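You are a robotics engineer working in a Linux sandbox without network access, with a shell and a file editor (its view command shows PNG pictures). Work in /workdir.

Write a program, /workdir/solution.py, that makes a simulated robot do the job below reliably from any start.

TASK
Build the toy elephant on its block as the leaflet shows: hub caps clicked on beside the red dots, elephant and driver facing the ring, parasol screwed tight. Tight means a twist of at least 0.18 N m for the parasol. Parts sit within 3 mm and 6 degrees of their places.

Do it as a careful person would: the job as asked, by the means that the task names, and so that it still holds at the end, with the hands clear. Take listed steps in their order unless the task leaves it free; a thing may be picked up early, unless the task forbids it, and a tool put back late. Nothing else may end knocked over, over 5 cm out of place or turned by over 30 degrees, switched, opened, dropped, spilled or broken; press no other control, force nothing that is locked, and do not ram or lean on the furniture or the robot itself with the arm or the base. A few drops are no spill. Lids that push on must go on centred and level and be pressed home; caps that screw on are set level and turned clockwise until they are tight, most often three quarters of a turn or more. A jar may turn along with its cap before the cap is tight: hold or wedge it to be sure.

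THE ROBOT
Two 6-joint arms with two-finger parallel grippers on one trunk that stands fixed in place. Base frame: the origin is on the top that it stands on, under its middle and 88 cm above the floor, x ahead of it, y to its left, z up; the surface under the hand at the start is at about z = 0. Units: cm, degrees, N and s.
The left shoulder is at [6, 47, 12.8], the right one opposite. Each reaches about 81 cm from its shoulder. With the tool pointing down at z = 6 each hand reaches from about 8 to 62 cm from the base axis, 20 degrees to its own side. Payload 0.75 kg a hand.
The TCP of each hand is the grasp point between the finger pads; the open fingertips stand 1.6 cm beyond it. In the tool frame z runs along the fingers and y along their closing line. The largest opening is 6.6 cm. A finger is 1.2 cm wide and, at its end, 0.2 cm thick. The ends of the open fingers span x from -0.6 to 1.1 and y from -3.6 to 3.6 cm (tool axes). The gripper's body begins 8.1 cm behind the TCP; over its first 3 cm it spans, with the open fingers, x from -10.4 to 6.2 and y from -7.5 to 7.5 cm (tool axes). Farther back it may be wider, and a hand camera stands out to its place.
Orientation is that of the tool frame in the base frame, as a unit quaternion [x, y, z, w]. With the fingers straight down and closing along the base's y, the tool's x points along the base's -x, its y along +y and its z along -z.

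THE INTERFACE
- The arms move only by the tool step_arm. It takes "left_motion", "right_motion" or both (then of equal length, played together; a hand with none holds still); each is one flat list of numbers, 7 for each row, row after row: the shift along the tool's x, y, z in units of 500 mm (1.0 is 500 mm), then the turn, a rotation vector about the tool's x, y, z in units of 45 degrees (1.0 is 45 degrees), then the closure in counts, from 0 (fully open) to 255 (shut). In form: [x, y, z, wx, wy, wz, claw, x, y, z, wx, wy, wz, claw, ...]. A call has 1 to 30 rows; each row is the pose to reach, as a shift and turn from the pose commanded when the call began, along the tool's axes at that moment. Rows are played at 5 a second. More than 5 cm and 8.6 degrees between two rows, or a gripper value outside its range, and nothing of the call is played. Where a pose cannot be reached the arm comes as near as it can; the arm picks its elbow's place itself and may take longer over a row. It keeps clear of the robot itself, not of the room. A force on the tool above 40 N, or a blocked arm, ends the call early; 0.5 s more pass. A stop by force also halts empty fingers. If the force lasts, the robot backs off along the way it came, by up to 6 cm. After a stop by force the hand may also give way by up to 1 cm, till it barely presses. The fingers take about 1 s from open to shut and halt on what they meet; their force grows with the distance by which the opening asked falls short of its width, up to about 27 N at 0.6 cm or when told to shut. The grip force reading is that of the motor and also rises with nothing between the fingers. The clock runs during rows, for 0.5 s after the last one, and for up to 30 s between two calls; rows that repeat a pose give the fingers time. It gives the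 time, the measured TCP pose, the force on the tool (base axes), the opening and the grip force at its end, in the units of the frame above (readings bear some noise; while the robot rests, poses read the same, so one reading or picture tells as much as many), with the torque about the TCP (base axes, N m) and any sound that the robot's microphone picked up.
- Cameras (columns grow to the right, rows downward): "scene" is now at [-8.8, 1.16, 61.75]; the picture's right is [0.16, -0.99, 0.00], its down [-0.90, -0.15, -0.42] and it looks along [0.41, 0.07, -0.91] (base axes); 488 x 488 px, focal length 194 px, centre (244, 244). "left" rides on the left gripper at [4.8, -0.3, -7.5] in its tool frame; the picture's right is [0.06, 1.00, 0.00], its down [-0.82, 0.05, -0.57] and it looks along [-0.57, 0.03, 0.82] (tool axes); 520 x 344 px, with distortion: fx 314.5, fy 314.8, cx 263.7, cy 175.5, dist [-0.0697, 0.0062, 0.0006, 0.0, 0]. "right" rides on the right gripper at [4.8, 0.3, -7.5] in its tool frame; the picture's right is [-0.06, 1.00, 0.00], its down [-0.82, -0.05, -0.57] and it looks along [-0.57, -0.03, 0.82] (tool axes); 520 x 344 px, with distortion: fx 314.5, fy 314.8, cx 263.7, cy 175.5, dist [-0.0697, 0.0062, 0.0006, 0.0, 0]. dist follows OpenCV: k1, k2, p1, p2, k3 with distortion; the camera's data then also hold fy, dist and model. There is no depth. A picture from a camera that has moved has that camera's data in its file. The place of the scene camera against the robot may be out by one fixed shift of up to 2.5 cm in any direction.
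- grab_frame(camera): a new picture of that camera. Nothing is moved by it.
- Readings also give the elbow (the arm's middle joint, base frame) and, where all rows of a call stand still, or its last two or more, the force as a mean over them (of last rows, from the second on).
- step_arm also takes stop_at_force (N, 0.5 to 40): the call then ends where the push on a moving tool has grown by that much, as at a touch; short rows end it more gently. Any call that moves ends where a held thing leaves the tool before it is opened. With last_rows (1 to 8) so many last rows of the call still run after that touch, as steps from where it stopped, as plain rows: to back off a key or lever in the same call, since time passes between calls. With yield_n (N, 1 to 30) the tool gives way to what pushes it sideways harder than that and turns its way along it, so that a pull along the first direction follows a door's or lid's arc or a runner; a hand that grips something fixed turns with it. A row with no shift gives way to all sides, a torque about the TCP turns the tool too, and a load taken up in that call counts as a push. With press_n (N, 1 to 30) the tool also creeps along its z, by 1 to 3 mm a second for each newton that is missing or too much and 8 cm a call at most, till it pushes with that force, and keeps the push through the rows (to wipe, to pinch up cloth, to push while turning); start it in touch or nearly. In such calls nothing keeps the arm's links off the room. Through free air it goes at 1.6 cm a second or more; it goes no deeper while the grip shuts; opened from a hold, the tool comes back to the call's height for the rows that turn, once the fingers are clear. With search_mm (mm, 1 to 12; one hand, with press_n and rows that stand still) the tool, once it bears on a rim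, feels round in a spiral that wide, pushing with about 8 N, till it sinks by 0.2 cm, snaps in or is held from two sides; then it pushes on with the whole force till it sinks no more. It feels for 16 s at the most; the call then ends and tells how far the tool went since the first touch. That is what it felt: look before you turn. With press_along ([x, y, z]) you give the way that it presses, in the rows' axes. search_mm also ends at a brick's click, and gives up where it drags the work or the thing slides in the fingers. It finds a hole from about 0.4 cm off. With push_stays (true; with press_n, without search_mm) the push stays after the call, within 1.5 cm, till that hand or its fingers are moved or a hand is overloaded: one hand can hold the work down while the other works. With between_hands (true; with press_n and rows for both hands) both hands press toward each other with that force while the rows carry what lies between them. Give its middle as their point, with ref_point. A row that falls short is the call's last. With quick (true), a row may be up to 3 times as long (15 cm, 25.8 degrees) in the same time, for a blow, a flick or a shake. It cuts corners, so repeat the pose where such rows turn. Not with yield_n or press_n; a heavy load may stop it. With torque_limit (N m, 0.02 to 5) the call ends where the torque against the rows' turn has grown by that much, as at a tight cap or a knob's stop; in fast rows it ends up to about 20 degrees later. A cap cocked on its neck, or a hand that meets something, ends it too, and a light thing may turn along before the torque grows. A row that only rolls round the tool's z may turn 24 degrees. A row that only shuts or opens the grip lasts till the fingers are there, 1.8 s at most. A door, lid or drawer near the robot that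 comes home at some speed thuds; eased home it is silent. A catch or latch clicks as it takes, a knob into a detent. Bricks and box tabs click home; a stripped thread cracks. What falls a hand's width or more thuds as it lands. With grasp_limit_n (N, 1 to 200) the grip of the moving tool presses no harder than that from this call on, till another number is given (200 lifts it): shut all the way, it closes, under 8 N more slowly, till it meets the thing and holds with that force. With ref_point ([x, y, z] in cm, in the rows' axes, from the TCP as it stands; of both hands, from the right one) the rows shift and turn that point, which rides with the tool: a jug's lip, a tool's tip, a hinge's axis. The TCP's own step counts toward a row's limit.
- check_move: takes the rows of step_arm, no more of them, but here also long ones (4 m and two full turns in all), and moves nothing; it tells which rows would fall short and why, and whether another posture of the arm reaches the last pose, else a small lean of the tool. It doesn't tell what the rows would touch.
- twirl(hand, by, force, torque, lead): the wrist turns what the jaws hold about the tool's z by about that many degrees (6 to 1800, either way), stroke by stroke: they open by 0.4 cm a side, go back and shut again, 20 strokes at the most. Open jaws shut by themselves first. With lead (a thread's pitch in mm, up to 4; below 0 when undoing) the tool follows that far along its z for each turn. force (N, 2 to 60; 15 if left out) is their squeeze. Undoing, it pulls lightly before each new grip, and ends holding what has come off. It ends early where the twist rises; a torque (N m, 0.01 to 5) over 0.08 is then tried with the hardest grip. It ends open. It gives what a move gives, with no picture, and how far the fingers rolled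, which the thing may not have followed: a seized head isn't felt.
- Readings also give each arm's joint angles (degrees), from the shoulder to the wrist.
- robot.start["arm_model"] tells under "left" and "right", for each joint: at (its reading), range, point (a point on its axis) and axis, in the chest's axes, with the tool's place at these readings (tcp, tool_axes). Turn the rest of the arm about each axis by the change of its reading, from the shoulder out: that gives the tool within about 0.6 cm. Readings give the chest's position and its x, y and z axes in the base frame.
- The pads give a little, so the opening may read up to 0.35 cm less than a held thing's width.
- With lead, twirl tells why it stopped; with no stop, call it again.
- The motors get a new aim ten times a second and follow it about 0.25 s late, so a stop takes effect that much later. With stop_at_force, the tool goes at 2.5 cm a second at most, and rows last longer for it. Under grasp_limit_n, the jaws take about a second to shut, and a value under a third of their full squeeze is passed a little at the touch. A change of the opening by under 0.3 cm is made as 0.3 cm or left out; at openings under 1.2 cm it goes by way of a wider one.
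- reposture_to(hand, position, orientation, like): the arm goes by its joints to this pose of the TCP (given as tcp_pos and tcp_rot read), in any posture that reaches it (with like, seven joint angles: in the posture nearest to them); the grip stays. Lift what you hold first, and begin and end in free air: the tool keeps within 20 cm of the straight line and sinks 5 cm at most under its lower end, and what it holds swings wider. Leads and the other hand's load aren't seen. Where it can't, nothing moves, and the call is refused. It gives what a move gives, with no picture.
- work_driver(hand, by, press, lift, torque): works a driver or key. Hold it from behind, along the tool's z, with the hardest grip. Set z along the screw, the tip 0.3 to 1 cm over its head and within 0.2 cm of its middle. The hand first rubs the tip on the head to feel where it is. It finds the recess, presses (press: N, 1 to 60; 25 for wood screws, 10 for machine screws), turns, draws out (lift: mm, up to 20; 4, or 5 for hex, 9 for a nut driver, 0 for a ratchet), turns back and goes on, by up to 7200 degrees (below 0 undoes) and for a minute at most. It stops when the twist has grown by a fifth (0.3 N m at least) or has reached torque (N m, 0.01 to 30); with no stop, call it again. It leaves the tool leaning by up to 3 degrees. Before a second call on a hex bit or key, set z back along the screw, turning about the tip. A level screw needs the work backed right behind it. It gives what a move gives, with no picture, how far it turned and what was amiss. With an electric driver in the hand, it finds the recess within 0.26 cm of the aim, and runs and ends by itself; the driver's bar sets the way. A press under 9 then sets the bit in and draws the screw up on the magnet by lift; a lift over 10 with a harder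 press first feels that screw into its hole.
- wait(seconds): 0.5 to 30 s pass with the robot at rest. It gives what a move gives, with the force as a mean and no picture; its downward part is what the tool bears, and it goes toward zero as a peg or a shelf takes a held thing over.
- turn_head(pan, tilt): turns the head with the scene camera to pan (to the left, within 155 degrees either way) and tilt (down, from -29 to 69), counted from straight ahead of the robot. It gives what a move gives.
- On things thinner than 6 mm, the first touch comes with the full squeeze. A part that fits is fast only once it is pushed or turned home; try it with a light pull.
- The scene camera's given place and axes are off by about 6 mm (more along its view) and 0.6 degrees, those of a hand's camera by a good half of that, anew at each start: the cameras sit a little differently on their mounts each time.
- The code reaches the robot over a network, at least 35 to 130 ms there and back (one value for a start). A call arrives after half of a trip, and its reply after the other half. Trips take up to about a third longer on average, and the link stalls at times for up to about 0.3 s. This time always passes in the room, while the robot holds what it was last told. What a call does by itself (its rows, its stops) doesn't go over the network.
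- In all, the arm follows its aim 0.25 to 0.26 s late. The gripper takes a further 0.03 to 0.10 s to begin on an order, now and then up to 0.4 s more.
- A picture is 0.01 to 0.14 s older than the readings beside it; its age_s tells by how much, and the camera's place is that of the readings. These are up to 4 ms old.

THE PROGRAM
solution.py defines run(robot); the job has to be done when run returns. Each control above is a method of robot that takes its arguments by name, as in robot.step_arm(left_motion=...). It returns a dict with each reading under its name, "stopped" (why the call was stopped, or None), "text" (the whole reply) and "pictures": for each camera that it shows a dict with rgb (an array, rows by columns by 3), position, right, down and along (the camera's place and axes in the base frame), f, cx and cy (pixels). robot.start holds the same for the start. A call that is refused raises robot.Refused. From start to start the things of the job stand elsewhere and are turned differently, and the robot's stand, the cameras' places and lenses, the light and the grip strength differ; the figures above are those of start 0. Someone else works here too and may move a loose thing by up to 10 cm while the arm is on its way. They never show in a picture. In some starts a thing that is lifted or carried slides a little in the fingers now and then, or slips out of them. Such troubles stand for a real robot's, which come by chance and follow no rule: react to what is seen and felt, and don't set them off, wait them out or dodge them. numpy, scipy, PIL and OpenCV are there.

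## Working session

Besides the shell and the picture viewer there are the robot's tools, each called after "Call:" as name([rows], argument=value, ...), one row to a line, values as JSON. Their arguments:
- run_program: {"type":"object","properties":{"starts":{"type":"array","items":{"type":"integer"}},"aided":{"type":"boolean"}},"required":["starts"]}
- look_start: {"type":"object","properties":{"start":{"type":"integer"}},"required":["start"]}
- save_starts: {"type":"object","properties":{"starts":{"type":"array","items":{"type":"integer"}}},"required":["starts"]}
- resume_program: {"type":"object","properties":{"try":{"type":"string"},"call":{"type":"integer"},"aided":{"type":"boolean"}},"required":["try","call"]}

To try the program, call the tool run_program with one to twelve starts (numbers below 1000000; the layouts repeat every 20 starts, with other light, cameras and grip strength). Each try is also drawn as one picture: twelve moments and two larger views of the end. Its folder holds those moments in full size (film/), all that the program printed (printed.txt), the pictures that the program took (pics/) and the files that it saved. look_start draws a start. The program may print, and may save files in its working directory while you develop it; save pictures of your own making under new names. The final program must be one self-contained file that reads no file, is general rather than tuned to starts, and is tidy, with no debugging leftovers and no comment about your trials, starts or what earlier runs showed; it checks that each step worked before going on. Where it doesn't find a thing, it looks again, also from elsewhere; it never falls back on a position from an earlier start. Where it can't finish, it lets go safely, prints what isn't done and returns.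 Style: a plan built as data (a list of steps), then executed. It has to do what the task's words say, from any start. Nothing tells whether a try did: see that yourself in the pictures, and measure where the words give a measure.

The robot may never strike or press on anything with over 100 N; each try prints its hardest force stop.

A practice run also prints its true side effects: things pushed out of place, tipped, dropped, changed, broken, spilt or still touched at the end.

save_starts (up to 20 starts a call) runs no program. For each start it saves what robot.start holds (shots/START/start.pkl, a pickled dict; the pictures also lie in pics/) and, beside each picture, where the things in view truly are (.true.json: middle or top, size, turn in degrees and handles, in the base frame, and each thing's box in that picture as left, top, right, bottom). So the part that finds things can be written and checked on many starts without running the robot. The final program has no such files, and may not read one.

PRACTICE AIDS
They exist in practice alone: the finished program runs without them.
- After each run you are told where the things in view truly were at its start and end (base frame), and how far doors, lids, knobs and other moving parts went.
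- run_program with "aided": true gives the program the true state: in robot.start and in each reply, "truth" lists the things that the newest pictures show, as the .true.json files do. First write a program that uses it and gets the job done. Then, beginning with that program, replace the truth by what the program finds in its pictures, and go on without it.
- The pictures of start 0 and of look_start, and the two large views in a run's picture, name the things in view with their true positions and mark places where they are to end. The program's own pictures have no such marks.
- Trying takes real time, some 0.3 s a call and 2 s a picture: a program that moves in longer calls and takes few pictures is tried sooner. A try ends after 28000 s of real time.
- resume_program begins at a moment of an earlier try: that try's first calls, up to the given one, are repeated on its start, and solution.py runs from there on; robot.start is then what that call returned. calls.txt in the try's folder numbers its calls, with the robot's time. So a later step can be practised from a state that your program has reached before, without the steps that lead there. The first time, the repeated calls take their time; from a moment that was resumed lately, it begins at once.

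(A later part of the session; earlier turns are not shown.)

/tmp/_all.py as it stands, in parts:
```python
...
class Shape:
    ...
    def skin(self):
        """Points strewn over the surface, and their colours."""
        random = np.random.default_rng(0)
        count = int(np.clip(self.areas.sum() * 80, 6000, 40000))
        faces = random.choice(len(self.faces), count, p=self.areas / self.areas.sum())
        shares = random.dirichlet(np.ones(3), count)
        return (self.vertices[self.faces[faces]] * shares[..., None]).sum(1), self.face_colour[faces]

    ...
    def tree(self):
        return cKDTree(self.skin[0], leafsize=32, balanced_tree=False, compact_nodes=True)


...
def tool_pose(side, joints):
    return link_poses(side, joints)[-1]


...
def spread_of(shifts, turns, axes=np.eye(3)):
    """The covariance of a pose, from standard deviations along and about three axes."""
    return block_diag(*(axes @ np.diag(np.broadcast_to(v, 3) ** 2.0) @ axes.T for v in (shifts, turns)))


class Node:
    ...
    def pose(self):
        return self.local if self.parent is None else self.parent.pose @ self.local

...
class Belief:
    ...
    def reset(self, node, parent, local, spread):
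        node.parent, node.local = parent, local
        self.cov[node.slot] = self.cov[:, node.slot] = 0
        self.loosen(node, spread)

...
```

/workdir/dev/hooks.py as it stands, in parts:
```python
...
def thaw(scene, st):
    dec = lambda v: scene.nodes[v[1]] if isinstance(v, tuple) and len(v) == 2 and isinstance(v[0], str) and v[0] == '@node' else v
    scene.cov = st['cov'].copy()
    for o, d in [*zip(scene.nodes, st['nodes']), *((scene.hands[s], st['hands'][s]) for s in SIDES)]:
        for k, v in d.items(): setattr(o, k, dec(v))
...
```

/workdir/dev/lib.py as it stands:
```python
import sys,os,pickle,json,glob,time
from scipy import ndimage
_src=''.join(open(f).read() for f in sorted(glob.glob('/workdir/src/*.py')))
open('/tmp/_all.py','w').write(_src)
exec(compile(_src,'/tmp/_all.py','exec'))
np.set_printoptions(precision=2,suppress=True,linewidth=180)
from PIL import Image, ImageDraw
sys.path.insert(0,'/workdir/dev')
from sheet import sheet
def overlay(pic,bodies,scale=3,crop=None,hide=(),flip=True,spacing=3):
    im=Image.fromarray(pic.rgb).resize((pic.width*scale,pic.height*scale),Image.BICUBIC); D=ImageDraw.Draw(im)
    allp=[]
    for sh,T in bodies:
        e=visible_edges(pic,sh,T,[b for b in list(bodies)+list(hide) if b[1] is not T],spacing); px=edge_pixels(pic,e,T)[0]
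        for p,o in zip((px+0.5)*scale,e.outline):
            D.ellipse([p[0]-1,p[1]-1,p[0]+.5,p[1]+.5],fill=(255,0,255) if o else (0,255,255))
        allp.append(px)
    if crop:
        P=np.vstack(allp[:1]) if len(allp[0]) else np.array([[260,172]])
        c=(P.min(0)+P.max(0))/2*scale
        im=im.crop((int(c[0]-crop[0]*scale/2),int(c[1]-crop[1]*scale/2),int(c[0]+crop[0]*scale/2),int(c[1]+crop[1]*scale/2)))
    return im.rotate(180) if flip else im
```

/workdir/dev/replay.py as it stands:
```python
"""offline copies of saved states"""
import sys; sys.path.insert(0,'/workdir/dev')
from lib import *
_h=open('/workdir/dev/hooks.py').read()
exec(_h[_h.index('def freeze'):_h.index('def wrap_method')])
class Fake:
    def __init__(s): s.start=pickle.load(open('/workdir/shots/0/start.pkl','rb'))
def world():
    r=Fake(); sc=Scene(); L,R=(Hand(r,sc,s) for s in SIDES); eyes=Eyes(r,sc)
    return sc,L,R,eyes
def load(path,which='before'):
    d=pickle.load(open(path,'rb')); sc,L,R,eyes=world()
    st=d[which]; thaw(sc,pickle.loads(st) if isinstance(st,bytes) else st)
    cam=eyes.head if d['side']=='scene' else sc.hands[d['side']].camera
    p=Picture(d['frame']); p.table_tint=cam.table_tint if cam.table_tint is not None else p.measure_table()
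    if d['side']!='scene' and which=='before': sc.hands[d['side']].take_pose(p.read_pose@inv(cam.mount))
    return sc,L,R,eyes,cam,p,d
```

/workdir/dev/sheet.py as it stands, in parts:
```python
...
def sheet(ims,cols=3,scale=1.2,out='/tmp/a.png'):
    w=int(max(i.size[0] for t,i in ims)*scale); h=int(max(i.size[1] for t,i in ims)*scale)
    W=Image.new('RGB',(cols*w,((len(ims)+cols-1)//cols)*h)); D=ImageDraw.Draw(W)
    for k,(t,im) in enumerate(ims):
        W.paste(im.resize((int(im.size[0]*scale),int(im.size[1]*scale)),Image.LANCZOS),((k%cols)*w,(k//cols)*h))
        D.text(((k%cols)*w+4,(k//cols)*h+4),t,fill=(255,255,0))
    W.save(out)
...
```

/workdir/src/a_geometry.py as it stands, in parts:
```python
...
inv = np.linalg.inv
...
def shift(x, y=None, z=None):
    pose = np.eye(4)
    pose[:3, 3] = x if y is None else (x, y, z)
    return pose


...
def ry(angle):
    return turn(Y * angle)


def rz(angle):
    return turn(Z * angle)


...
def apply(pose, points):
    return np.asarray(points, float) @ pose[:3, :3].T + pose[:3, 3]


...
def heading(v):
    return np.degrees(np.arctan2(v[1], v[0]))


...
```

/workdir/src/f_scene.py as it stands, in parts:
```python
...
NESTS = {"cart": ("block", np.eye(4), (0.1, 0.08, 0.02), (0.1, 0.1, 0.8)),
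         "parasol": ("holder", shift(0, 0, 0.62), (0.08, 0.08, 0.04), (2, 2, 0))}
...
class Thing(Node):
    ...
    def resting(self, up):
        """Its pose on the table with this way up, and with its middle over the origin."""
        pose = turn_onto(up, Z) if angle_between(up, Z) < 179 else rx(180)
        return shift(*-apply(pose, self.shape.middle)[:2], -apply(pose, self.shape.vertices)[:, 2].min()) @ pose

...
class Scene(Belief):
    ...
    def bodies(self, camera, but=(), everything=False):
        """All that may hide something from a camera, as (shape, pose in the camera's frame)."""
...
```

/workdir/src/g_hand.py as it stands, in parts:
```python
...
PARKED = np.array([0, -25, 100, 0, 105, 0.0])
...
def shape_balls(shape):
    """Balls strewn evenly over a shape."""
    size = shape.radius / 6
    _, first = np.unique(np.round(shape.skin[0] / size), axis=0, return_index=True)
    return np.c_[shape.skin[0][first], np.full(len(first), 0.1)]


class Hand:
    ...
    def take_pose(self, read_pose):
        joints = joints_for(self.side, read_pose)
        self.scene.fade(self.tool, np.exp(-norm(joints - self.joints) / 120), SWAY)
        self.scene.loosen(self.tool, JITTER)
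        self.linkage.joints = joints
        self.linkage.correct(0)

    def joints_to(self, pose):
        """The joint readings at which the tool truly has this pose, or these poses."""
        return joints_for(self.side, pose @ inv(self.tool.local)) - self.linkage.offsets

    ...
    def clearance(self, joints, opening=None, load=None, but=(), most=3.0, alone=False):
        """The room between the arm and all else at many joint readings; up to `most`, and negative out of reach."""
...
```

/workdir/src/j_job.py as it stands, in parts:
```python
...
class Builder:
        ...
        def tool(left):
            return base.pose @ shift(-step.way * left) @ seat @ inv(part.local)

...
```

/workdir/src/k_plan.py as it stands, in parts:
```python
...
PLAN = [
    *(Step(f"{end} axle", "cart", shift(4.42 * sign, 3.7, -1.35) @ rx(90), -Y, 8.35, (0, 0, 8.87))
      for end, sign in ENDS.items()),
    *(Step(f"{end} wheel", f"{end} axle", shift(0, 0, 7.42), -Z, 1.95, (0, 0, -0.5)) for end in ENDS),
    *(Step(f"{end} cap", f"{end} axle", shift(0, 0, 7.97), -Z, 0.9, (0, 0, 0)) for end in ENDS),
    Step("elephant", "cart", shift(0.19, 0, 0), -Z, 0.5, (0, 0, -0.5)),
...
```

```bash
cd /workdir && grep -n -A200 "STATE 0" runs/013_start3/log.txt | cut -c1-260 | head -120; grep -c . runs/013_start3/log.txt
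```

```text
24:[19 53] STATE 0
25-[19 53] PICK front axle left cost 4.5 lean -100 z [-0.   -0.17 -0.98]
26-[21 61] move left rows/pace 1.0 err [-0.09 -0.04  0.13] at [23.88 23.6  10.  ] F [ 0.7  0.2 -0.5] op 6.61
27-[22 61] look left rest:0.73/406 elephant:0.71/92 front_axle:0.58/341 cart:0.73/254 rear_axle:0.53/284 rack:0.65/222 block:0.71/174 front_wheel:0.54/102 rear_wheel:0.57/88 driver:0.65/30 front_cap:0.66/28 cpu 0.2
28-[23 64] move left rows/pace 0.3 err [ 0.03  0.   -0.03] at [24.04 22.92  6.35] F [-2.6  1.2 -4.1] op 6.61
29-[24 64] look left rest:0.78/523 front_axle:0.54/449 rear_axle:0.49/251 cart:0.73/120 rack:0.76/113 block:0.66/187 cpu 0.1
30-[25 66] grip left 6.36 -> 6.61 0.2
31-[26 68] move left rows/pace 0.2 err [ 0.16 -0.08  0.04] at [24.15 22.42  3.96] F [ 3.2 -2.4  0.1] op 6.61
32-[27 70] move left rows/pace 0.2 err [-0.02 -0.14  0.05] at [23.97 22.36  3.97] F [ 4.3 -6.6 -1. ] op 6.61
33-[28 72] move left rows/pace 0.2 err [-0.09  0.02 -0.03] at [23.9  22.52  3.88] F [ 1.4 -0.9 -2.9] op 6.61
34-[29 72] look left rest:0.77/516 front_axle:0.51/565 rear_axle:0.53/153 cart:0.00/0? block:0.64/119 cpu 0.1
35-[30 75] move left rows/pace 0.2 err [0.   0.01 0.05] at [24.02 22.48  3.97] F [ 1.3 -1.5 -1.2] op 6.61
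36-[31 76] grip left 0.00 -> 4.7 22.2
37-[32 79] move left rows/pace 0.25 err [-0.03  0.19 -0.07] at [24.   22.65  7.41] F [-3.   2.3 -4.9] op 4.70
38-[33 79] look left rest:0.75/239 front_axle:0.54/557 rear_axle:0.52/324 cart:0.69/150 rack:0.70/168 block:0.67/121 front_wheel:0.63/12? driver:0.00/0? cpu 0.1
39-[34 83] move left rows/pace 0.75 err [-0.13 -0.26  0.7 ] at [28.78 17.01  6.  ] F [-4.   0.3  7.8] op 4.70
40-[35 83] look left rest:0.62/488 rear_axle:0.74/77 front_axle:0.55/570 cart:0.69/250 block:0.68/217 rack:0.66/142 front_wheel:0.57/118 rear_wheel:0.65/14? front_cap:0.60/31 rear_cap:0.67/21? cpu 0.2
41-[35 83]     tip [-0.12 10.49  0.81] sd [0.03 0.05 0.04] rot [-0.32 -0.51  0.51]
42-[36 86] move left rows/pace 0.3 err [-0.01  0.07  0.1 ] at [28.87 15.72  5.31] F [ 1.7 -0.2  3.8] op 4.70
43-[37 86] look left rest:0.21/532! rear_axle:0.23/94! front_axle:0.54/554 cart:0.69/238 block:0.69/196 rack:0.68/123 front_wheel:0.55/110 rear_wheel:0.00/0? front_cap:0.60/19? rear_cap:0.62/18? cpu 0.1
44-[37 86]     tip [0.07 9.27 0.14] sd [0.02 0.04 0.03] rot [ 0.01 -0.05  0.63]
45-[38 91] move right rows/pace 1.0 err [ 0.04  0.1  -0.35] at [23.71 -1.39 12.61] F [2.  3.3 1.7] op 6.61
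46-[39 91] look left rest:0.20/530! rear_axle:0.20/93! front_axle:0.55/551 cart:0.73/234 block:0.71/197 rack:0.66/120 front_wheel:0.57/111 rear_wheel:0.00/0? front_cap:0.65/19? rear_cap:0.63/15? cpu 0.1
47-[39 91]     tip [0.05 9.25 0.15] sd [0.02 0.04 0.03] rot [-0.05 -0.15  0.48]
48-[40 91] look right cart:0.70/310 rest:0.37/278! block:0.76/105 elephant:0.67/349 front_axle:0.59/198 rear_axle:0.29/92! saddle:0.60/32 cpu 0.2
49-[40 91]     tip [0.06 9.27 0.16] sd [0.02 0.03 0.03] rot [-0.07 -0.15  0.51]
50-[41 94] move left rows/pace 0.15 err [ 0.13 -0.05  0.13] at [28.97 15.04  5.27] F [ 6.7 -6.5  6.9] op 4.70
51-[42 96] move left rows/pace 0.15 err [ 0.12 -0.05  0.12] at [28.97 15.04  5.26] F [0.1 1.5 4.9] op 4.70
52-[43 98] move left rows/pace 0.15 err [ 0.12 -0.07  0.12] at [28.97 15.02  5.26] F [1.1 3.  6.3] op 4.70
53-[44 100] move left rows/pace 0.15 err [ 0.11 -0.07  0.12] at [28.96 15.02  5.26] F [-0.3  0.4  4.1] op 4.70
54-[45 100] look left rest:0.15/484! rear_axle:0.10/101! cart:0.73/250 front_axle:0.54/552 block:0.71/189 rack:0.66/131 front_wheel:0.58/118 rear_wheel:0.00/0? front_cap:0.69/21? rear_cap:0.65/15? cpu 0.1
55-[45 100]     tip [0.07 8.5  0.17] sd [0.02 0.04 0.03] rot [-0.25 -0.37 -0.16]
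56-[46 100] look right cart:0.70/309 rest:0.36/276! block:0.76/103 elephant:0.66/333 front_axle:0.60/195 rear_axle:0.27/87! saddle:0.56/17? cpu 0.1
57-[46 100]     tip [0.08 8.51 0.17] sd [0.02 0.03 0.03] rot [-0.26 -0.41 -0.13]
58-[47 103] move left rows/pace 0.12 err [ 0.03  0.09 -0.21] at [28.85 13.87  4.92] F [-6.6  8.4 -1.3] op 4.70
59-[48 103] look left rest:0.15/371! rear_axle:0.14/77! cart:0.69/251 front_axle:0.54/557 block:0.73/181 rack:0.67/113 front_wheel:0.57/118 rear_wheel:0.00/0? front_cap:0.48/19? rear_cap:0.00/7? cpu 0.2
60-[48 103]     tip [-0.03  7.53 -0.25] sd [0.03 0.05 0.03] rot [ 0.15 -0.09 -1.07]
61-[49 103] look right cart:0.73/307 rest:0.29/266! block:0.74/97 elephant:0.65/322 front_axle:0.57/193 rear_axle:0.26/91! saddle:0.00/4? cpu 0.1
62-[49 103]     tip [-0.02  7.61 -0.22] sd [0.02 0.03 0.03] rot [ 0.15 -0.04 -1.33]
63-[50 106] move left rows/pace 0.15 err [-0.04 -0.11 -0.27] at [28.59 14.76  4.85] F [ 5.9 -6.7  1.2] op 4.70
64-[51 108] move left rows/pace 0.15 err [-0.1   0.01 -0.21] at [28.53 14.88  4.91] F [ 1.5 -3.2 -0.6] op 4.70
65-[52 110] move left rows/pace 0.15 err [-0.07  0.06 -0.28] at [28.56 14.93  4.84] F [-0.2 -0.4 -2.9] op 4.70
66-[53 112] move left rows/pace 0.15 err [ 0.    0.05 -0.14] at [28.63 14.92  4.98] F [-1.   1.6 -1.8] op 4.70
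67-[54 112] look left rest:0.19/492! rear_axle:0.48/56 cart:0.70/228 front_axle:0.54/551 block:0.69/219 rack:0.68/115 front_wheel:0.56/106 rear_wheel:0.00/0? front_cap:0.51/13? rear_cap:0.00/8? cpu 0.2
68-[54 112]     tip [-0.04  8.66 -0.14] sd [0.02 0.04 0.03] rot [-0.1  -0.18  0.08]
69-[55 112] look right cart:0.73/306 rest:0.39/271 block:0.73/94 elephant:0.65/333 front_axle:0.53/196 rear_axle:0.42/100 saddle:0.48/26 cpu 0.1
70-[55 112]     tip [-0.03  8.65 -0.14] sd [0.02 0.03 0.03] rot [-0.11 -0.16  0.03]
71-[56 115] move left rows/pace 0.12 err [-0.05  0.15 -0.18] at [28.55 13.7   4.95] F [-2.3  4.5 -3. ] op 4.70
72-[57 115] look left cart:0.70/255 front_axle:0.55/546 block:0.70/209 rack:0.66/110 front_wheel:0.55/118 rear_wheel:0.00/0? front_cap:0.70/15? rear_cap:0.65/13? cpu 0.1
73-[57 115]     tip [-0.04  7.42 -0.17] sd [0.03 0.05 0.03] rot [-0.13 -0.14  0.17]
74-[58 115] look right cart:0.73/305 rest:0.44/277 block:0.74/93 elephant:0.63/319 front_axle:0.58/195 rear_axle:0.43/88 saddle:0.00/7? cpu 0.1
75-[58 115]     tip [-0.02  7.44 -0.15] sd [0.02 0.03 0.03] rot [-0.15 -0.13  0.12]
76-[59 120] move left rows/pace 0.12 err [ 0.08  0.01 -0.17] at [28.74  9.83  4.97] F [ 0.1  1.3 -1.5] op 4.70
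77-[60 120] look left cart:0.71/406 front_axle:0.57/499 block:0.53/135 rack:0.55/129 front_wheel:0.59/97 driver:0.00/0? rear_wheel:0.00/0? front_cap:0.68/55 rear_cap:0.00/4? cpu 0.1
78-[60 120]     tip [ 0.01  3.56 -0.17] sd [0.03 0.04 0.03] rot [ 0.12 -0.09 -0.09]
79-[61 120] look right cart:0.72/304 rest:0.42/250 block:0.73/97 front_axle:0.60/179 elephant:0.60/177 rear_axle:0.00/7? saddle:0.40/64 cpu 0.1
80-[61 120]     tip [ 0.01  3.59 -0.16] sd [0.02 0.03 0.03] rot [ 0.15 -0.1  -0.11]
81-[62 123] REPLY step_arm stopped in row 12 (left hand): the force on the tool passed its limit at 40 N (the readings are from after the stop); the commanded pose is now the measured one {'stops so far': '1, the hardest at 40 N', 'stopped in row 12 (left hand
82-[63 124] REPLY reposture_to None {'stops so far': '1, the hardest at 40 N'}
83-[63 124] move left rows/pace 0.12 err [-0.03  1.77 -0.05] at [28.72  7.9   5.07] F [-0.3 -0.8 -0.4] op 4.70
84-[64 124] look left cart:0.73/340 front_axle:0.50/480 block:0.51/73 rack:0.52/168 front_wheel:0.59/57 rear_wheel:0.00/0? front_cap:0.69/60 rear_cap:0.00/0? cpu 0.2
85-[64 124]     tip [ 0.07  1.7  -0.35] sd [0.03 0.03 0.04] rot [1.9  0.88 0.81]
86-[65 124] look right cart:0.72/301 rest:0.45/220 front_axle:0.55/125 block:0.74/90 elephant:0.62/99 rear_axle:0.00/7? saddle:0.46/58 cpu 0.1
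87-[65 124]     tip [ 0.07  1.73 -0.33] sd [0.03 0.02 0.03] rot [1.94 0.89 0.71]
88-[66 129] REPLY step_arm None {'stops so far': '1, the hardest at 40 N'}
89-[66 129] move left rows/pace 0.15 err [-0.06  0.12 -0.19] at [28.53 14.91  4.91] F [-2.4  3.  -4. ] op 4.70
90-[67 131] REPLY step_arm None {'stops so far': '1, the hardest at 40 N'}
91-[67 131] move left rows/pace 0.15 err [ 0.12 -0.04 -0.03] at [28.69 14.76  5.08] F [ 2.9 -2.9 -2. ] op 4.70
92-[68 133] REPLY step_arm None {'stops so far': '1, the hardest at 40 N'}
93-[68 133] move left rows/pace 0.15 err [-0.02  0.11 -0.05] at [28.55 14.91  5.06] F [-1.8  1.5 -2.1] op 4.70
94-[69 136] REPLY step_arm None {'stops so far': '1, the hardest at 40 N'}
95-[69 136] move left rows/pace 0.15 err [0.06 0.   0.05] at [28.63 14.8   5.16] F [ 1.3 -0.4 -2.5] op 4.70
96-[70 136] look left rest:0.21/504! rear_axle:0.42/100 cart:0.67/206 front_axle:0.53/539 block:0.69/216 rack:0.66/111 front_wheel:0.52/97 rear_wheel:0.00/0? rear_cap:0.00/4? cpu 0.2
97-[70 136]     tip [-0.03  8.63  0.13] sd [0.02 0.04 0.03] rot [-0.8  -0.31 -0.04]
98-[71 136] look right cart:0.74/309 rest:0.44/268 block:0.74/94 elephant:0.66/334 front_axle:0.50/201 rear_axle:0.48/92 saddle:0.47/23? cpu 0.1
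99-[71 136]     tip [-0.02  8.61  0.12] sd [0.02 0.03 0.03] rot [-0.76 -0.29 -0.12]
100-[72 139] REPLY step_arm None {'stops so far': '1, the hardest at 40 N'}
101-[72 139] move left rows/pace 0.12 err [ 0.03  0.88 -0.52] at [28.59 14.38  4.58] F [-5.3 13.  -4.8] op 4.70
102-[73 139] look left rest:0.22/477! rear_axle:0.50/89 cart:0.65/205 front_axle:0.54/525 block:0.70/225 rack:0.70/82 front_wheel:0.53/48 rear_wheel:0.00/0? cpu 0.2
103-[73 139]     tip [0.15 8.36 0.15] sd [0.03 0.06 0.05] rot [-4.64 -0.   -1.88]
104-[74 139] look right cart:0.73/303 rest:0.44/280 block:0.73/91 elephant:0.63/313 front_axle:0.56/193 rear_axle:0.48/88 saddle:0.00/7? cpu 0.1
105-[74 139]     tip [0.18 8.38 0.18] sd [0.03 0.03 0.03] rot [-4.73  0.04 -2.3 ]
106-[75 143] REPLY step_arm None {'stops so far': '1, the hardest at 40 N'}
107-[75 143] move left rows/pace 0.15 err [ 0.1  -0.2   0.11] at [28.17 14.35  5.2 ] F [-1.2  3.9 -2.4] op 4.70
108-[76 145] REPLY step_arm None {'stops so far': '1, the hardest at 40 N'}
109-[76 145] move left rows/pace 0.15 err [ 0.05 -0.06  0.03] at [28.11 14.49  5.12] F [ 2.8 -2.4 -0.4] op 4.70
110-[77 147] REPLY step_arm None {'stops so far': '1, the hardest at 40 N'}
111-[77 147] move left rows/pace 0.15 err [ 0.09 -0.19  0.02] at [28.15 14.36  5.11] F [-0.9  1.4 -2.8] op 4.70
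112-[78 149] REPLY step_arm None {'stops so far': '1, the hardest at 40 N'}
113-[78 149] move left rows/pace 0.15 err [-0.02 -0.05 -0.05] at [28.04 14.5   5.03] F [-1.8  1.1 -3.1] op 4.70
114-[79 149] look left rest:0.21/496! rear_axle:0.48/89 cart:0.72/165 front_axle:0.54/541 block:0.72/185 rack:0.68/74 rear_wheel:0.00/0? cpu 0.1
115-[79 149]     tip [-0.1   8.53 -0.08] sd [0.02 0.04 0.04] rot [-0.01 -0.02 -0.11]
116-[80 149] look right cart:0.74/304 rest:0.44/272 block:0.75/91 elephant:0.63/325 front_axle:0.54/200 rear_axle:0.53/99 saddle:0.40/27 cpu 0.1
117-[80 149]     tip [-0.08  8.55 -0.03] sd [0.02 0.03 0.03] rot [-0.13 -0.04 -0.06]
118-[81 152] REPLY step_arm None {'stops so far': '1, the hardest at 40 N'}
119-[81 152] move left rows/pace 0.12 err [ 0.   -0.11  0.03] at [28.12 13.11  5.1 ] F [ 4.4 -5.7 -0.3] op 4.70
120-[82 152] look left cart:0.71/221 front_axle:0.58/522 block:0.74/208 rack:0.65/66 front_wheel:0.00/7? rear_wheel:0.00/0? cpu 0.1
121-[82 152]     tip [-0.05  7.16 -0.02] sd [0.03 0.05 0.04] rot [ 0.2  -0.44  0.12]
122-[83 152] look right cart:0.73/308 rest:0.45/281 block:0.73/93 elephant:0.63/294 front_axle:0.56/190 rear_axle:0.50/78 saddle:0.00/9? cpu 0.1
123-[83 152]     tip [-0.03  7.17 -0.01] sd [0.02 0.03 0.03] rot [ 0.22 -0.49  0.02]
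124-[84 156] REPLY step_arm None {'stops so far': '1, the hardest at 40 N'}
125-[84 156] move left rows/pace 0.12 err [ 0.03 -0.01  0.03] at [28.37  9.51  5.13] F [-2.3  0.7 -2.2] op 4.70
126-[85 156] look left cart:0.69/409 front_axle:0.53/479 block:0.64/101 rack:0.52/108 front_wheel:0.55/39 rear_wheel:0.00/0? cpu 0.1
127-[85 156]     tip [-0.05  3.55  0.01] sd [0.02 0.03 0.04] rot [ 0.14 -0.41 -0.35]
128-[86 156] look right cart:0.74/302 rest:0.42/240 block:0.72/90 front_axle:0.56/169 elephant:0.62/137 rear_axle:0.34/17? saddle:0.60/21? cpu 0.1
129-[86 156]     tip [-0.04  3.57  0.01] sd [0.02 0.02 0.03] rot [ 0.22 -0.34 -0.38]
130-[87 159] REPLY step_arm stopped in row 12 (left hand): the force on the tool passed its limit at 40 N (the readings are from after the stop); the commanded pose is now the measured one {'stops so far': '2, the hardest at 40 N', 'stopped in row 12 (left han
131-[87 159] Traceback (most recent call last):
132-  File "solution.py", line 1864, in run
133-    b.fit(PLAN[k]); print(PLAN[k].part, np.round(b.misfit(PLAN[k]), 2), 'call', DEV.calls)
134-    ~~~~~^^^^^^^^^
135-  File "solution.py", line 1742, in fit
136-    self.mate(hand, step)
137-    ~~~~~~~~~^^^^^^^^^^^^
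138-  File "solution.py", line 1731, in mate
139-    hand.glide(tool(left), 0.12)
140-    ~~~~~~~~~~^^^^^^^^^^^^^^^^^^
141-  File "solution.py", line 1206, in glide
142-    return self.follow(path, pace, **options)
143-           ~~~~~~~~~~~^^^^^^^^^^^^^^^^^^^^^^^
165
```

View /workdir/runs/013_start3/film.png

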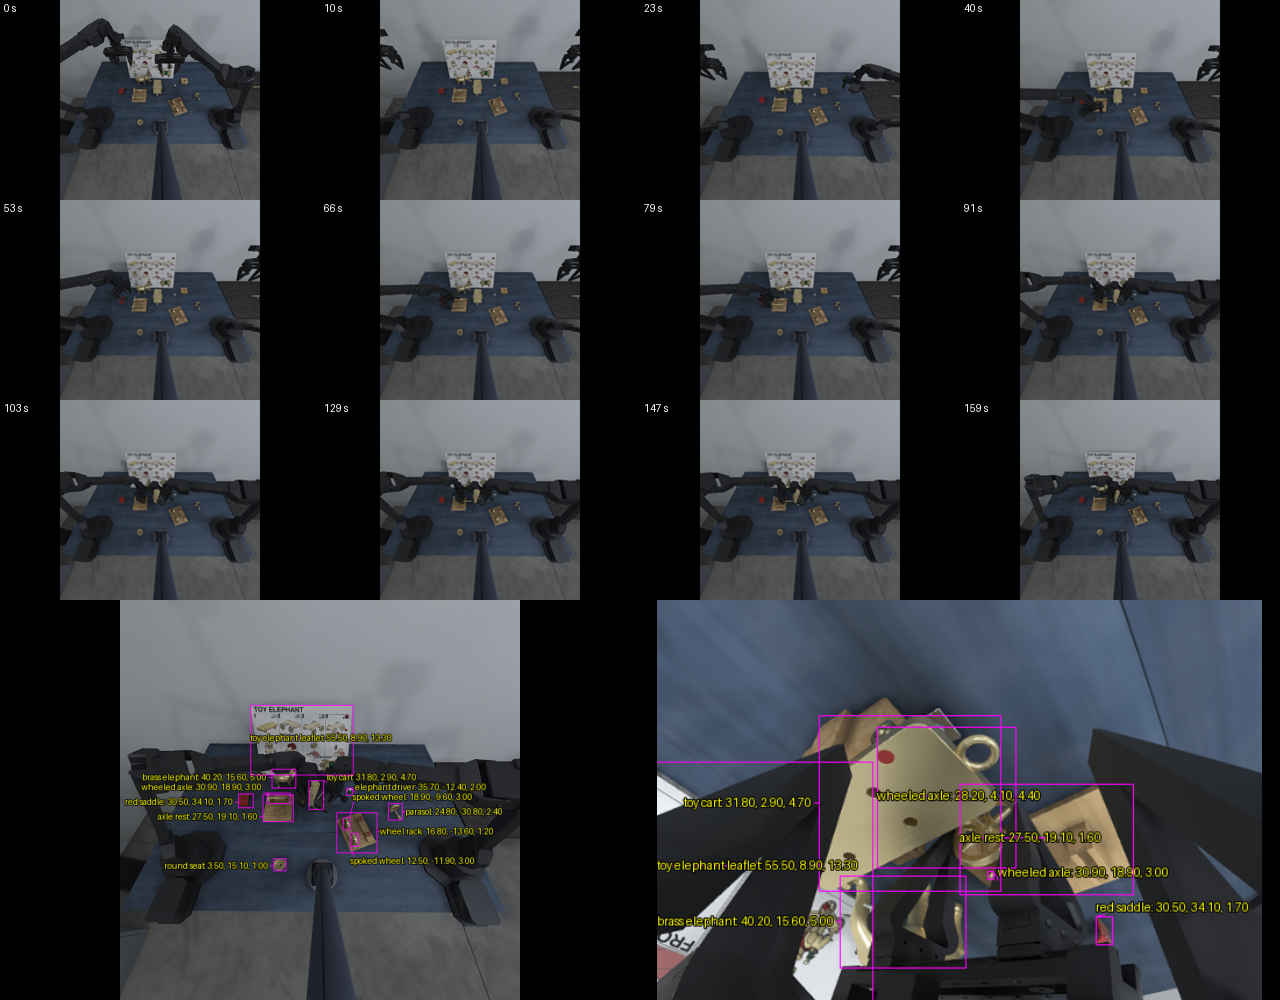

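```bash
cd /workdir && grep "REPLY step_arm stopped" runs/013_start3/log.txt | head -1 | cut -c200-900; cat > /tmp/t.py <<'EOF'
exec(open('/workdir/dev/replay.py').read())
ims=[]
for c in (37,40,64,65):
    sc,L,R,eyes,cam,p,d=load(f'runs/013_start3/looks/{c}.pkl','after')
    ims.append((str(c),overlay(p,[b for b in sc.bodies(cam)[1:]],2,flip=True,spacing=4)))
for dy in (0,-.5,-1,-1.5,-1.8):
    j=L.joints_to(shift(0,dy,0)@L.tool.pose)
    print(dy,L.clearance(j,alone=True),L.clearance(j),L.clearance(j,but=list(sc.things.values())))
sheet(ims,2,0.8)
EOF
python3 /tmp/t.py
```

```text
': '1, the hardest at 40 N', 'stopped in row 12 (left hand)': 'the force on the tool passed its limit at 40 N (the readings are from after the stop); the commanded pose is now the measured one'}
0 [0.1] [-0.57] [-0.57]
-0.5 [0.13] [-0.95] [-0.95]
-1 [0.03] [-1.33] [-1.33]
-1.5 [0.01] [-1.67] [-1.67]
-1.8 [0.] [-1.87] [-1.87]
```

View /tmp/a.png

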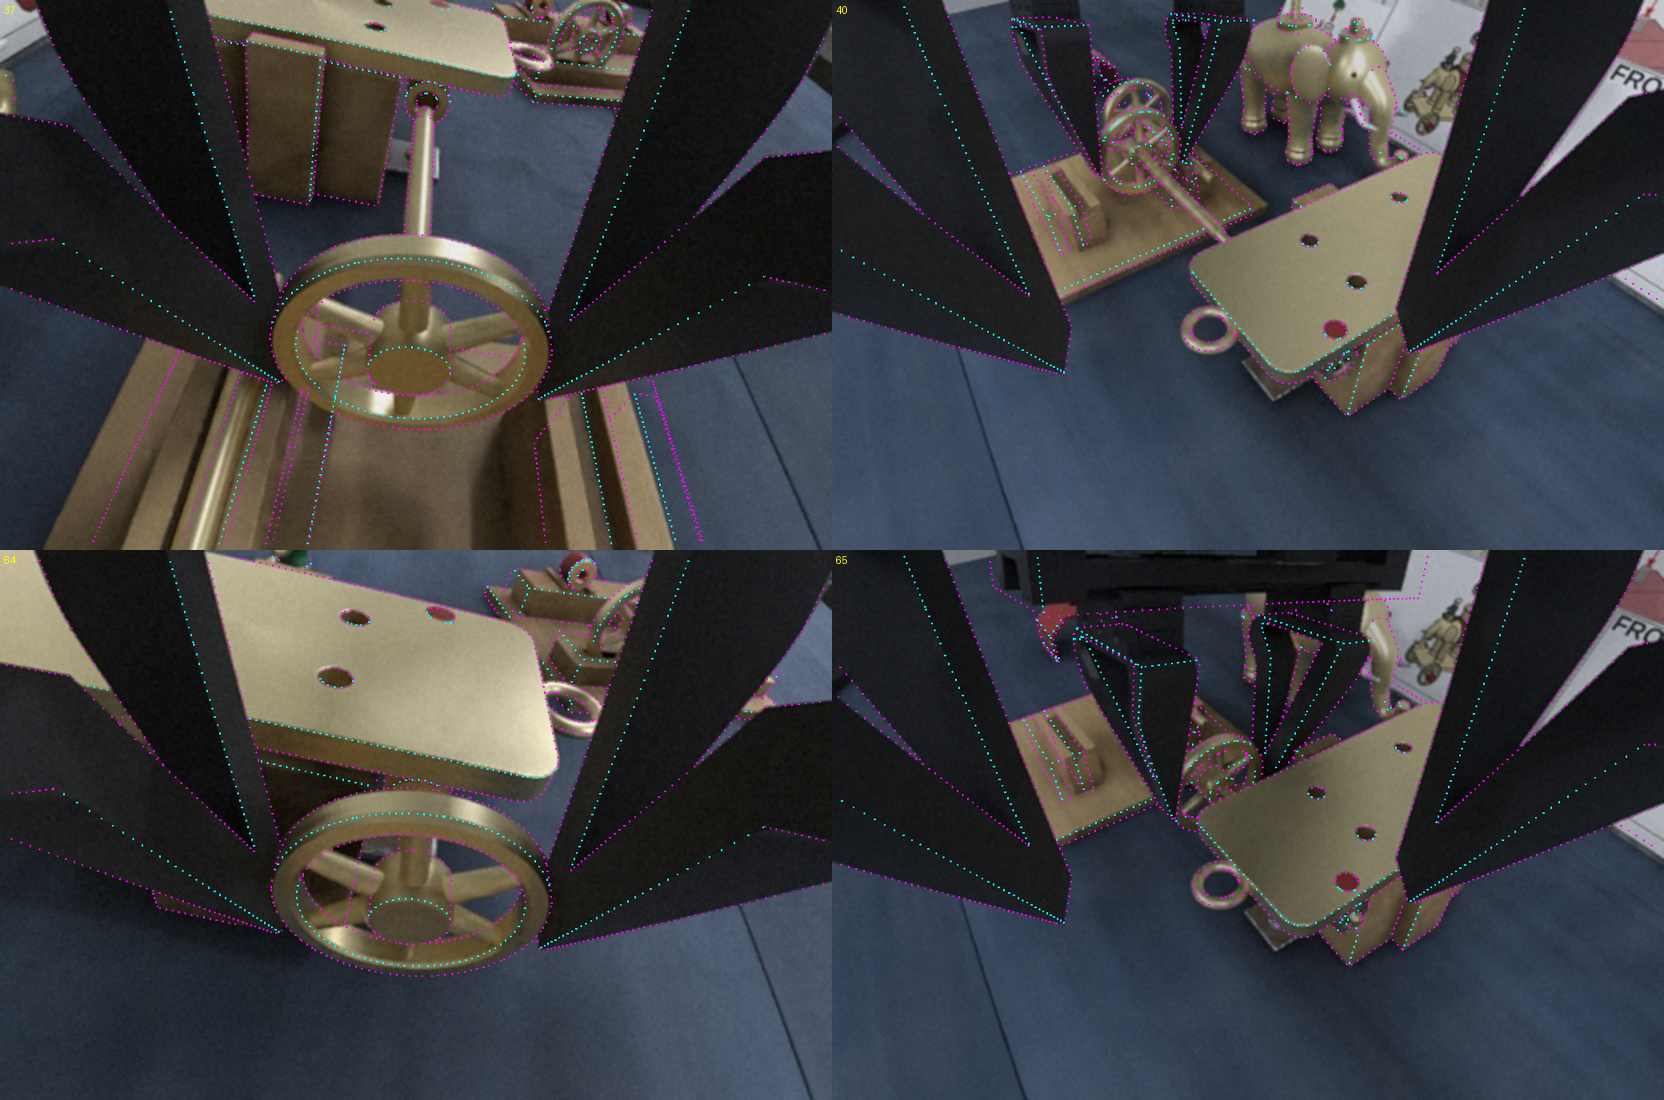

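```bash
cd /workdir && cat > /tmp/t.py <<'EOF'
exec(open('/workdir/dev/replay.py').read())
st=pickle.load(open('runs/013_start3/states/0.pkl','rb')); sc,L,R,eyes=world(); thaw(sc,st['scene'])
for t in sc.things.values(): print(t.name,t.middle,round(heading(t.pose[:3,0])),round(heading(t.pose[:3,2])))
for s in (0,3,7):
  for t in json.load(open(f'shots/{s}/pics/000_scene.true.json'))['things']:
    if s==3 or t['name']=='parasol': print(s,{k:v for k,v in t.items() if k!='box'})
EOF
python3 /tmp/t.py
```

```text
leaflet [55.86  8.84 13.25] -1 30
block [33.01  3.08  2.7 ] 0 -42
rest [27.34 18.72  1.57] -90 -162
rack [ 16.99 -13.37   1.18] 109 -96
elephant [40.66 15.57  4.93] 92 94
saddle [31.12 34.07  1.72] 89 25
holder [ 41.89 -21.97   1.  ] 0 108
parasol [ 25.13 -30.75   2.39] 56 18
seat [ 4.08 15.24  0.98] 1 -139
driver [ 36.06 -12.33   1.97] -165 169
cart [32.19  3.1   4.58] 0 -46
front axle [23.94 18.55  3.  ] 18 -90
front wheel [19.1  -9.5   3.01] 108 110
front cap [ 21.27 -15.32   2.98] -82 -70
rear axle [30.78 18.49  2.98] 89 -90
rear wheel [ 12.62 -11.76   3.03] 96 109
rear cap [ 14.81 -17.65   3.  ] -111 -71
0 {'name': 'parasol', 'centre': [28.5, -26.8, 3.0], 'size': [4.7, 4.7, 7.5], 'yaw': -165.0, 'tilt': 141, 'foot_top_z': [-1.8, 7.9]}
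3 {'name': 'wheeled axle', 'centre': [23.4, 18.5, 3.0], 'size': [4.8, 4.8, 9.4], 'yaw': 90.0, 'tilt': 90, 'foot_top_z': [0.6, 5.4]}
3 {'name': 'spoked wheel', 'centre': [12.5, -11.9, 3.0], 'size': [4.8, 4.8, 1.0], 'yaw': 20.0, 'tilt': 90, 'foot_top_z': [0.5, 5.5]}
3 {'name': 'wheeled axle', 'centre': [30.2, 18.5, 3.0], 'size': [4.8, 4.8, 9.4], 'yaw': 90.0, 'tilt': 90, 'foot_top_z': [0.6, 5.4]}
3 {'name': 'spoked wheel', 'centre': [18.9, -9.6, 3.0], 'size': [4.8, 4.8, 1.0], 'yaw': 20.0, 'tilt': 90, 'foot_top_z': [0.5, 5.5]}
3 {'name': 'brass elephant', 'centre': [40.2, 15.6, 5.0], 'size': [5.6, 14.9, 9.9], 'yaw': 2.0, 'tilt': 0, 'foot_top_z': [0.0, 9.9]}
3 {'name': 'red saddle', 'centre': [30.5, 34.1, 1.7], 'size': [5.6, 4.0, 3.4], 'yaw': 0.0, 'tilt': 0, 'foot_top_z': [0.0, 3.5]}
3 {'name': 'round seat', 'centre': [3.5, 15.1, 1.0], 'size': [4.1, 4.1, 2.0], 'yaw': -113.0, 'tilt': 0, 'foot_top_z': [0.0, 2.0]}
3 {'name': 'elephant driver', 'centre': [35.7, -12.4, 2.0], 'size': [2.0, 2.4, 4.0], 'yaw': 102.0, 'tilt': 0, 'foot_top_z': [0.0, 3.9]}
3 {'name': 'parasol', 'centre': [24.8, -30.8, 2.4], 'size': [4.7, 4.7, 7.5], 'yaw': 17.0, 'tilt': 90, 'foot_top_z': [0.0, 4.7]}
3 {'name': 'toy cart', 'centre': [31.7, 3.0, 4.7], 'size': [6.4, 15.7, 2.1], 'yaw': -90.0, 'tilt': 0, 'foot_top_z': [3.6, 5.7]}
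3 {'name': 'axle rest', 'centre': [26.8, 18.7, 1.6], 'size': [12.0, 13.0, 3.2], 'yaw': -90.0, 'tilt': 0, 'foot_top_z': [0.0, 3.2]}
3 {'name': 'wheel rack', 'centre': [16.8, -13.6, 1.2], 'size': [11.0, 14.0, 2.4], 'yaw': -70.0, 'tilt': 0, 'foot_top_z': [0.0, 2.5]}
3 {'name': 'toy elephant leaflet', 'centre': [55.5, 8.9, 13.3], 'size': [42.0, 19.3, 26.5], 'yaw': -90.0, 'tilt': 0, 'foot_top_z': [0.0, 26.5]}
3 {'name': 'parasol block', 'centre': [41.6, -22.0, 1.0], 'size': [6.0, 6.0, 2.0], 'yaw': -90.0, 'tilt': 0, 'foot_top_z': [0.0, 2.0]}
7 {'name': 'parasol', 'centre': [27.4, -29.4, 3.0], 'size': [4.7, 4.7, 7.5], 'yaw': 164.0, 'tilt': 140, 'foot_top_z': [-1.4, 7.4]}
```

```bash
cd /workdir && cat > dev/truescene.py <<'EOF'
exec(open('/workdir/dev/replay.py').read())
def truths(s):
    out={}
    for c in ('scene','left','right'):
        for t in json.load(open(f'/workdir/shots/{s}/pics/000_{c}.true.json'))['things']: out[t['name']]=t
    return out
MAP={'leaflet':('toy elephant leaflet',90),'block':('toy cart',90),'rest':('axle rest',0),'rack':('wheel rack',180),'elephant':('brass elephant',90),'saddle':('red saddle',90),'holder':('parasol block',0),'seat':('round seat',0),'driver':('elephant driver',90),'parasol':('parasol',0)}
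def true_scene(sc,s):
    tr=truths(s)
    for n,(k,dy) in MAP.items():
        th=sc[n]
        if k not in tr: print('missing',s,k); t=dict(centre=[tr['toy cart']['centre'][0]+6,-12,2],yaw=0,tilt=0)
        else: t=tr[k]
        pose=shift(*t['centre'][:2],0)@rz(t['yaw']+dy)@th.resting(Z)
        if n=='block': pose=shift(.83,0,0)@pose
        if n=='parasol':
            if t['tilt']<10: sc.reset(th,sc['holder'],NESTS[n][1],spread_of(.01,.1)); th.found,th.new=True,False; continue
            pose=shift(*t['centre'][:2],0)@rz(t['yaw'])@ry(t['tilt'])@shift(-th.shape.middle); pose=shift(0,0,-apply(pose,th.shape.vertices)[:,2].min())@pose
        sc.reset(th,None,pose,spread_of(.01,.1)); th.found,th.new=True,False
    for n,v in NESTS.items():
        if n!='parasol': sc.reset(sc[n],sc[v[0]],v[1],spread_of(.01,.1)); sc[n].found,sc[n].new=True,False
EOF
cat > /tmp/t.py <<'EOF'
exec(open('/workdir/dev/truescene.py').read())
for s in range(20):
    sc,L,R,eyes=world(); true_scene(sc,s); out=[]
    for st in PLAN[:6]:
        part,base=sc[st.part],sc[st.base]; b=shape_balls(part.shape)[:,:3]; r=[]
        for gap in (0,0.5,1.2,2.5):
            P=apply(base.pose@shift(-st.way*(st.travel+gap))@st.seat,part.shape.skin[0][::5])
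            r.append(min(t.shape.tree.query(apply(inv(t.pose),P),distance_upper_bound=3)[0].min() for t in sc.things.values() if t is not part and t.parent is not sc['cart'] and t.name not in ('cart','block') and not (t.parent and t.parent.parent is sc['cart'])))
        if min(r)<1: out.append(f'{st.part} {np.round(r,1)}')
        sc.reset(part,base,st.seat,spread_of(.01,.1))
    print(s,sc['cart'].pose[:2,3],out)
EOF
python3 /tmp/t.py
```

```text
0 [22.53  3.  ] ['rear wheel [0.3 0.  0.  0. ]', 'rear cap [0.2 0.  0.  0. ]']
missing 1 toy elephant leafletTraceback (most recent call last):
  File "/tmp/t.py", line 3, in <module>
    sc,L,R,eyes=world(); true_scene(sc,s); out=[]
                         ~~~~~~~~~~^^^^^^
  File "<string>", line 12, in true_scene
KeyError: 'toy cart'
```

```bash
cd /workdir && ls shots/1/pics; python3 - <<'EOF'
import json,glob
for s in range(20):
    names=set()
    for f in glob.glob(f'shots/{s}/pics/*.true.json'): names|={t['name'] for t in json.load(open(f))['things']}
    print(s,[n for n in ('toy elephant leaflet','toy cart','axle rest','wheel rack','brass elephant','red saddle','parasol block','round seat','elephant driver','parasol') if n not in names])
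EOF
cat runs/004_start1/printed.txt | head -5; ls runs/004_start1
```

```text
000_left.json
000_left.png
000_left.true.json
000_right.json
000_right.png
000_right.true.json
000_scene.json
000_scene.png
000_scene.true.json
0 []
1 ['toy elephant leaflet', 'toy cart', 'wheel rack']
2 []
3 []
4 []
5 []
6 []
7 ['toy elephant leaflet', 'toy cart', 'wheel rack']
8 []
9 []
10 []
11 []
12 []
13 ['wheel rack']
14 []
15 []
16 []
17 []
18 ['wheel rack']
19 []
STOP None [('right hand out of reach, approached as far as the arm can', 'row 19 (row 19: the arm is stretched; short by 2.9 cm and 2.0 degrees)')]
cart right t 4.5 pos [24.05  1.82 18.06] err [0. 0. 0.] [0. 0. 0.] F [-0.2, -0.3, 2.8] q [ 59.2  56.9  12.3  34.5 123.   75.7]
STOP None [('right hand out of reach, approached as far as the arm can', "row 6 (row 6: the arm would meet the robot's body; short by 0.4 cm and 2.0 degrees)")]
cart right t 6.5 pos [17.16  3.23 15.1 ] err [0. 0. 0.] [0. 0. 0.] F [6.0, 24.2, 4.8] q [76.5 35.4 52.3  2.6 94.5 76.3]
cart right t 10.4 pos [21.37 -1.87 12.01] err [-0.22  0.03  1.06] [ 1.1 -0.5 -0.4] F [3.3, 9.8, 3.3] q [ 71.2  24.3  76.6  -0.1  77.8 -18.4]
calls.txt
film
film.png
log.pkl
pics
printed.txt
solution.py
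```

```bash
cd /workdir && cat >> dev/truescene.py <<'EOF'
def layout(s):
    """a world in layout s, from the truth or, where that is incomplete, from a run's own survey"""
    sc,L,R,eyes=world()
    if s in (1,7,13,18):
        fs=[f for f in sorted(glob.glob('/workdir/runs/*/states/0.pkl')) if int(f.split('start')[1].split('/')[0])%20==s]
        if not fs: return None
        thaw(sc,pickle.load(open(fs[-1],'rb'))['scene'])
    else: true_scene(sc,s)
    for h in (L,R): h.linkage.offsets=np.zeros(6); h.tool.local=np.eye(4); h.take_pose(tool_pose(h.side,PARKED)); h.aim=PARKED
    return sc,L,R,eyes
EOF
sed -i 's/    sc,L,R,eyes=world(); true_scene(sc,s); out=\[\]/    w=layout(s); out=[]\n    if not w: continue\n    sc,L,R,eyes=w/' /tmp/t.py; python3 /tmp/t.py
```

```text
0 [22.53  3.  ] ['rear wheel [0.3 0.  0.  0. ]', 'rear cap [0.2 0.  0.  0. ]']
2 [37.63 -2.  ] ['front axle [1.5 1.4 1.4 0.5]', 'rear axle [1.7 1.5 1.4 0.7]']
3 [32.53  3.  ] ['front axle [0. 0. 0. 0.]', 'rear axle [0. 0. 0. 0.]']
4 [37.63 -2.  ] ['rear axle [0. 0. 0. 0.]']
5 [37.63 -2.  ] ['front axle [0.  0.1 0.6 0.6]']
6 [22.63 -2.  ] ['front axle [0.1 0.1 0.  0. ]']
8 [32.53  3.  ] ['rear axle [0. 0. 0. 0.]', 'front wheel [1.6 1.4 0.7 0. ]']
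9 [22.63 -7.  ] ['rear axle [0. 0. 0. 0.]']
10 [37.63 -2.  ] ['rear axle [0. 0. 0. 0.]', 'rear wheel [1.2 0.7 0.1 0. ]', 'rear cap [1.7 1.3 1.  0.9]']
11 [22.63 -2.  ] ['front axle [0.7 0.7 0.8 0.1]', 'rear axle [0. 0. 0. 0.]', 'front wheel [1.5 1.3 0.6 0. ]']
12 [32.63 -7.  ] ['front axle [0.3 0.3 0.4 0.6]', 'rear axle [1.9 1.4 0.8 0. ]', 'rear wheel [0.2 0.  0.  0.5]', 'rear cap [1.  0.9 0.9 1.2]']
14 [37.63 -2.  ] ['rear axle [0.2 0.1 0.1 0.5]']
15 [37.63 -2.  ] ['rear axle [1.3 0.9 0.7 0.8]']
16 [37.63 -2.  ] ['rear axle [0. 0. 0. 0.]']
17 [22.63 -7.  ] ['front axle [1.5 1.4 1.1 0. ]', 'front wheel [2.2 1.9 1.5 0.5]']
19 [27.63 -2.  ] []
```

```bash
cd /workdir && cat > /tmp/t.py <<'EOF'
exec(open('/workdir/dev/truescene.py').read())
import matplotlib; matplotlib.use('Agg'); import matplotlib.pyplot as plt
fig,ax=plt.subplots(4,4,figsize=(17,13)); ax=iter(ax.ravel())
for s in range(20):
    w=layout(s)
    if not w: continue
    sc,L,R,eyes=w; a=next(ax); c=sc['cart'].pose[:3,3]
    for t in sc.things.values():
        P=apply(t.pose,t.shape.skin[0][::3]); P=P[P[:,2]<9]; hi=P[:,2]>1.9
        a.plot(-P[~hi,1]+c[1],P[~hi,0]-c[0],',',color='0.8'); a.plot(-P[hi,1]+c[1],P[hi,0]-c[0],',',color='k')
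    for x in (-4.42,4.42):
        a.plot(-np.array([3.4,12.4,12.4,3.4]),x+np.array([-2.38,-2.38,2.38,2.38]),'r',lw=.7); a.plot(np.array([3.4,6.1,6.1,3.4]),x+np.array([-2.38,-2.38,2.38,2.38]),'r',lw=.7)
    a.set_xlim(-28,24); a.set_ylim(-20,20); a.set_aspect(1); a.set_title(f'{s} cart {c[:2].round(0)}',fontsize=9); a.set_xticks([]); a.set_yticks([])
plt.tight_layout(); plt.savefig('/tmp/a.png',dpi=90)
EOF
python3 /tmp/t.py 2>&1 | tail -3
```

```text
    import matplotlib; matplotlib.use('Agg'); import matplotlib.pyplot as plt
    ^^^^^^^^^^^^^^^^^
ModuleNotFoundError: No module named 'matplotlib'
```

```bash
cd /workdir && cat > dev/topview.py <<'EOF'
def topview(sc,k=7,extra=()):
    c=sc['cart'].pose[:3,3]; im=Image.new('RGB',(54*k,42*k),'white'); D=ImageDraw.Draw(im)
    f=lambda P:np.c_[(28-(P[:,1]-c[1]))*k,(21-(P[:,0]-c[0]))*k]
    for t in sc.things.values():
        if not t.found: continue
        P=apply(t.pose,t.shape.skin[0]); P=P[P[:,2]<10]
        for sel,col in ((P[:,2]<=1.9,(200,200,200)),(P[:,2]>1.9,(0,0,0))): D.point([tuple(p) for p in f(P[sel])],fill=col)
    for x in (-4.42,4.42):
        for y0,y1 in ((3.4,12.4),(-3.4,-6.1)):
            p=f(c+np.array([[x-2.38,y0,0],[x+2.38,y1,0]])); D.rectangle([*p.min(0),*p.max(0)],outline=(255,0,0))
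    for P in extra: D.point([tuple(p) for p in f(P)],fill=(0,160,0))
    return im
EOF
cat > /tmp/t.py <<'EOF'
exec(open('/workdir/dev/truescene.py').read()); exec(open('/workdir/dev/topview.py').read())
ims=[]
for s in range(20):
    w=layout(s)
    if w: ims.append((f"{s} {w[0]['cart'].pose[:2,3].round(0)}",topview(w[0])))
sheet(ims,4,1)
EOF
python3 /tmp/t.py 2>&1 | tail -3
```

```text
(no output)
```

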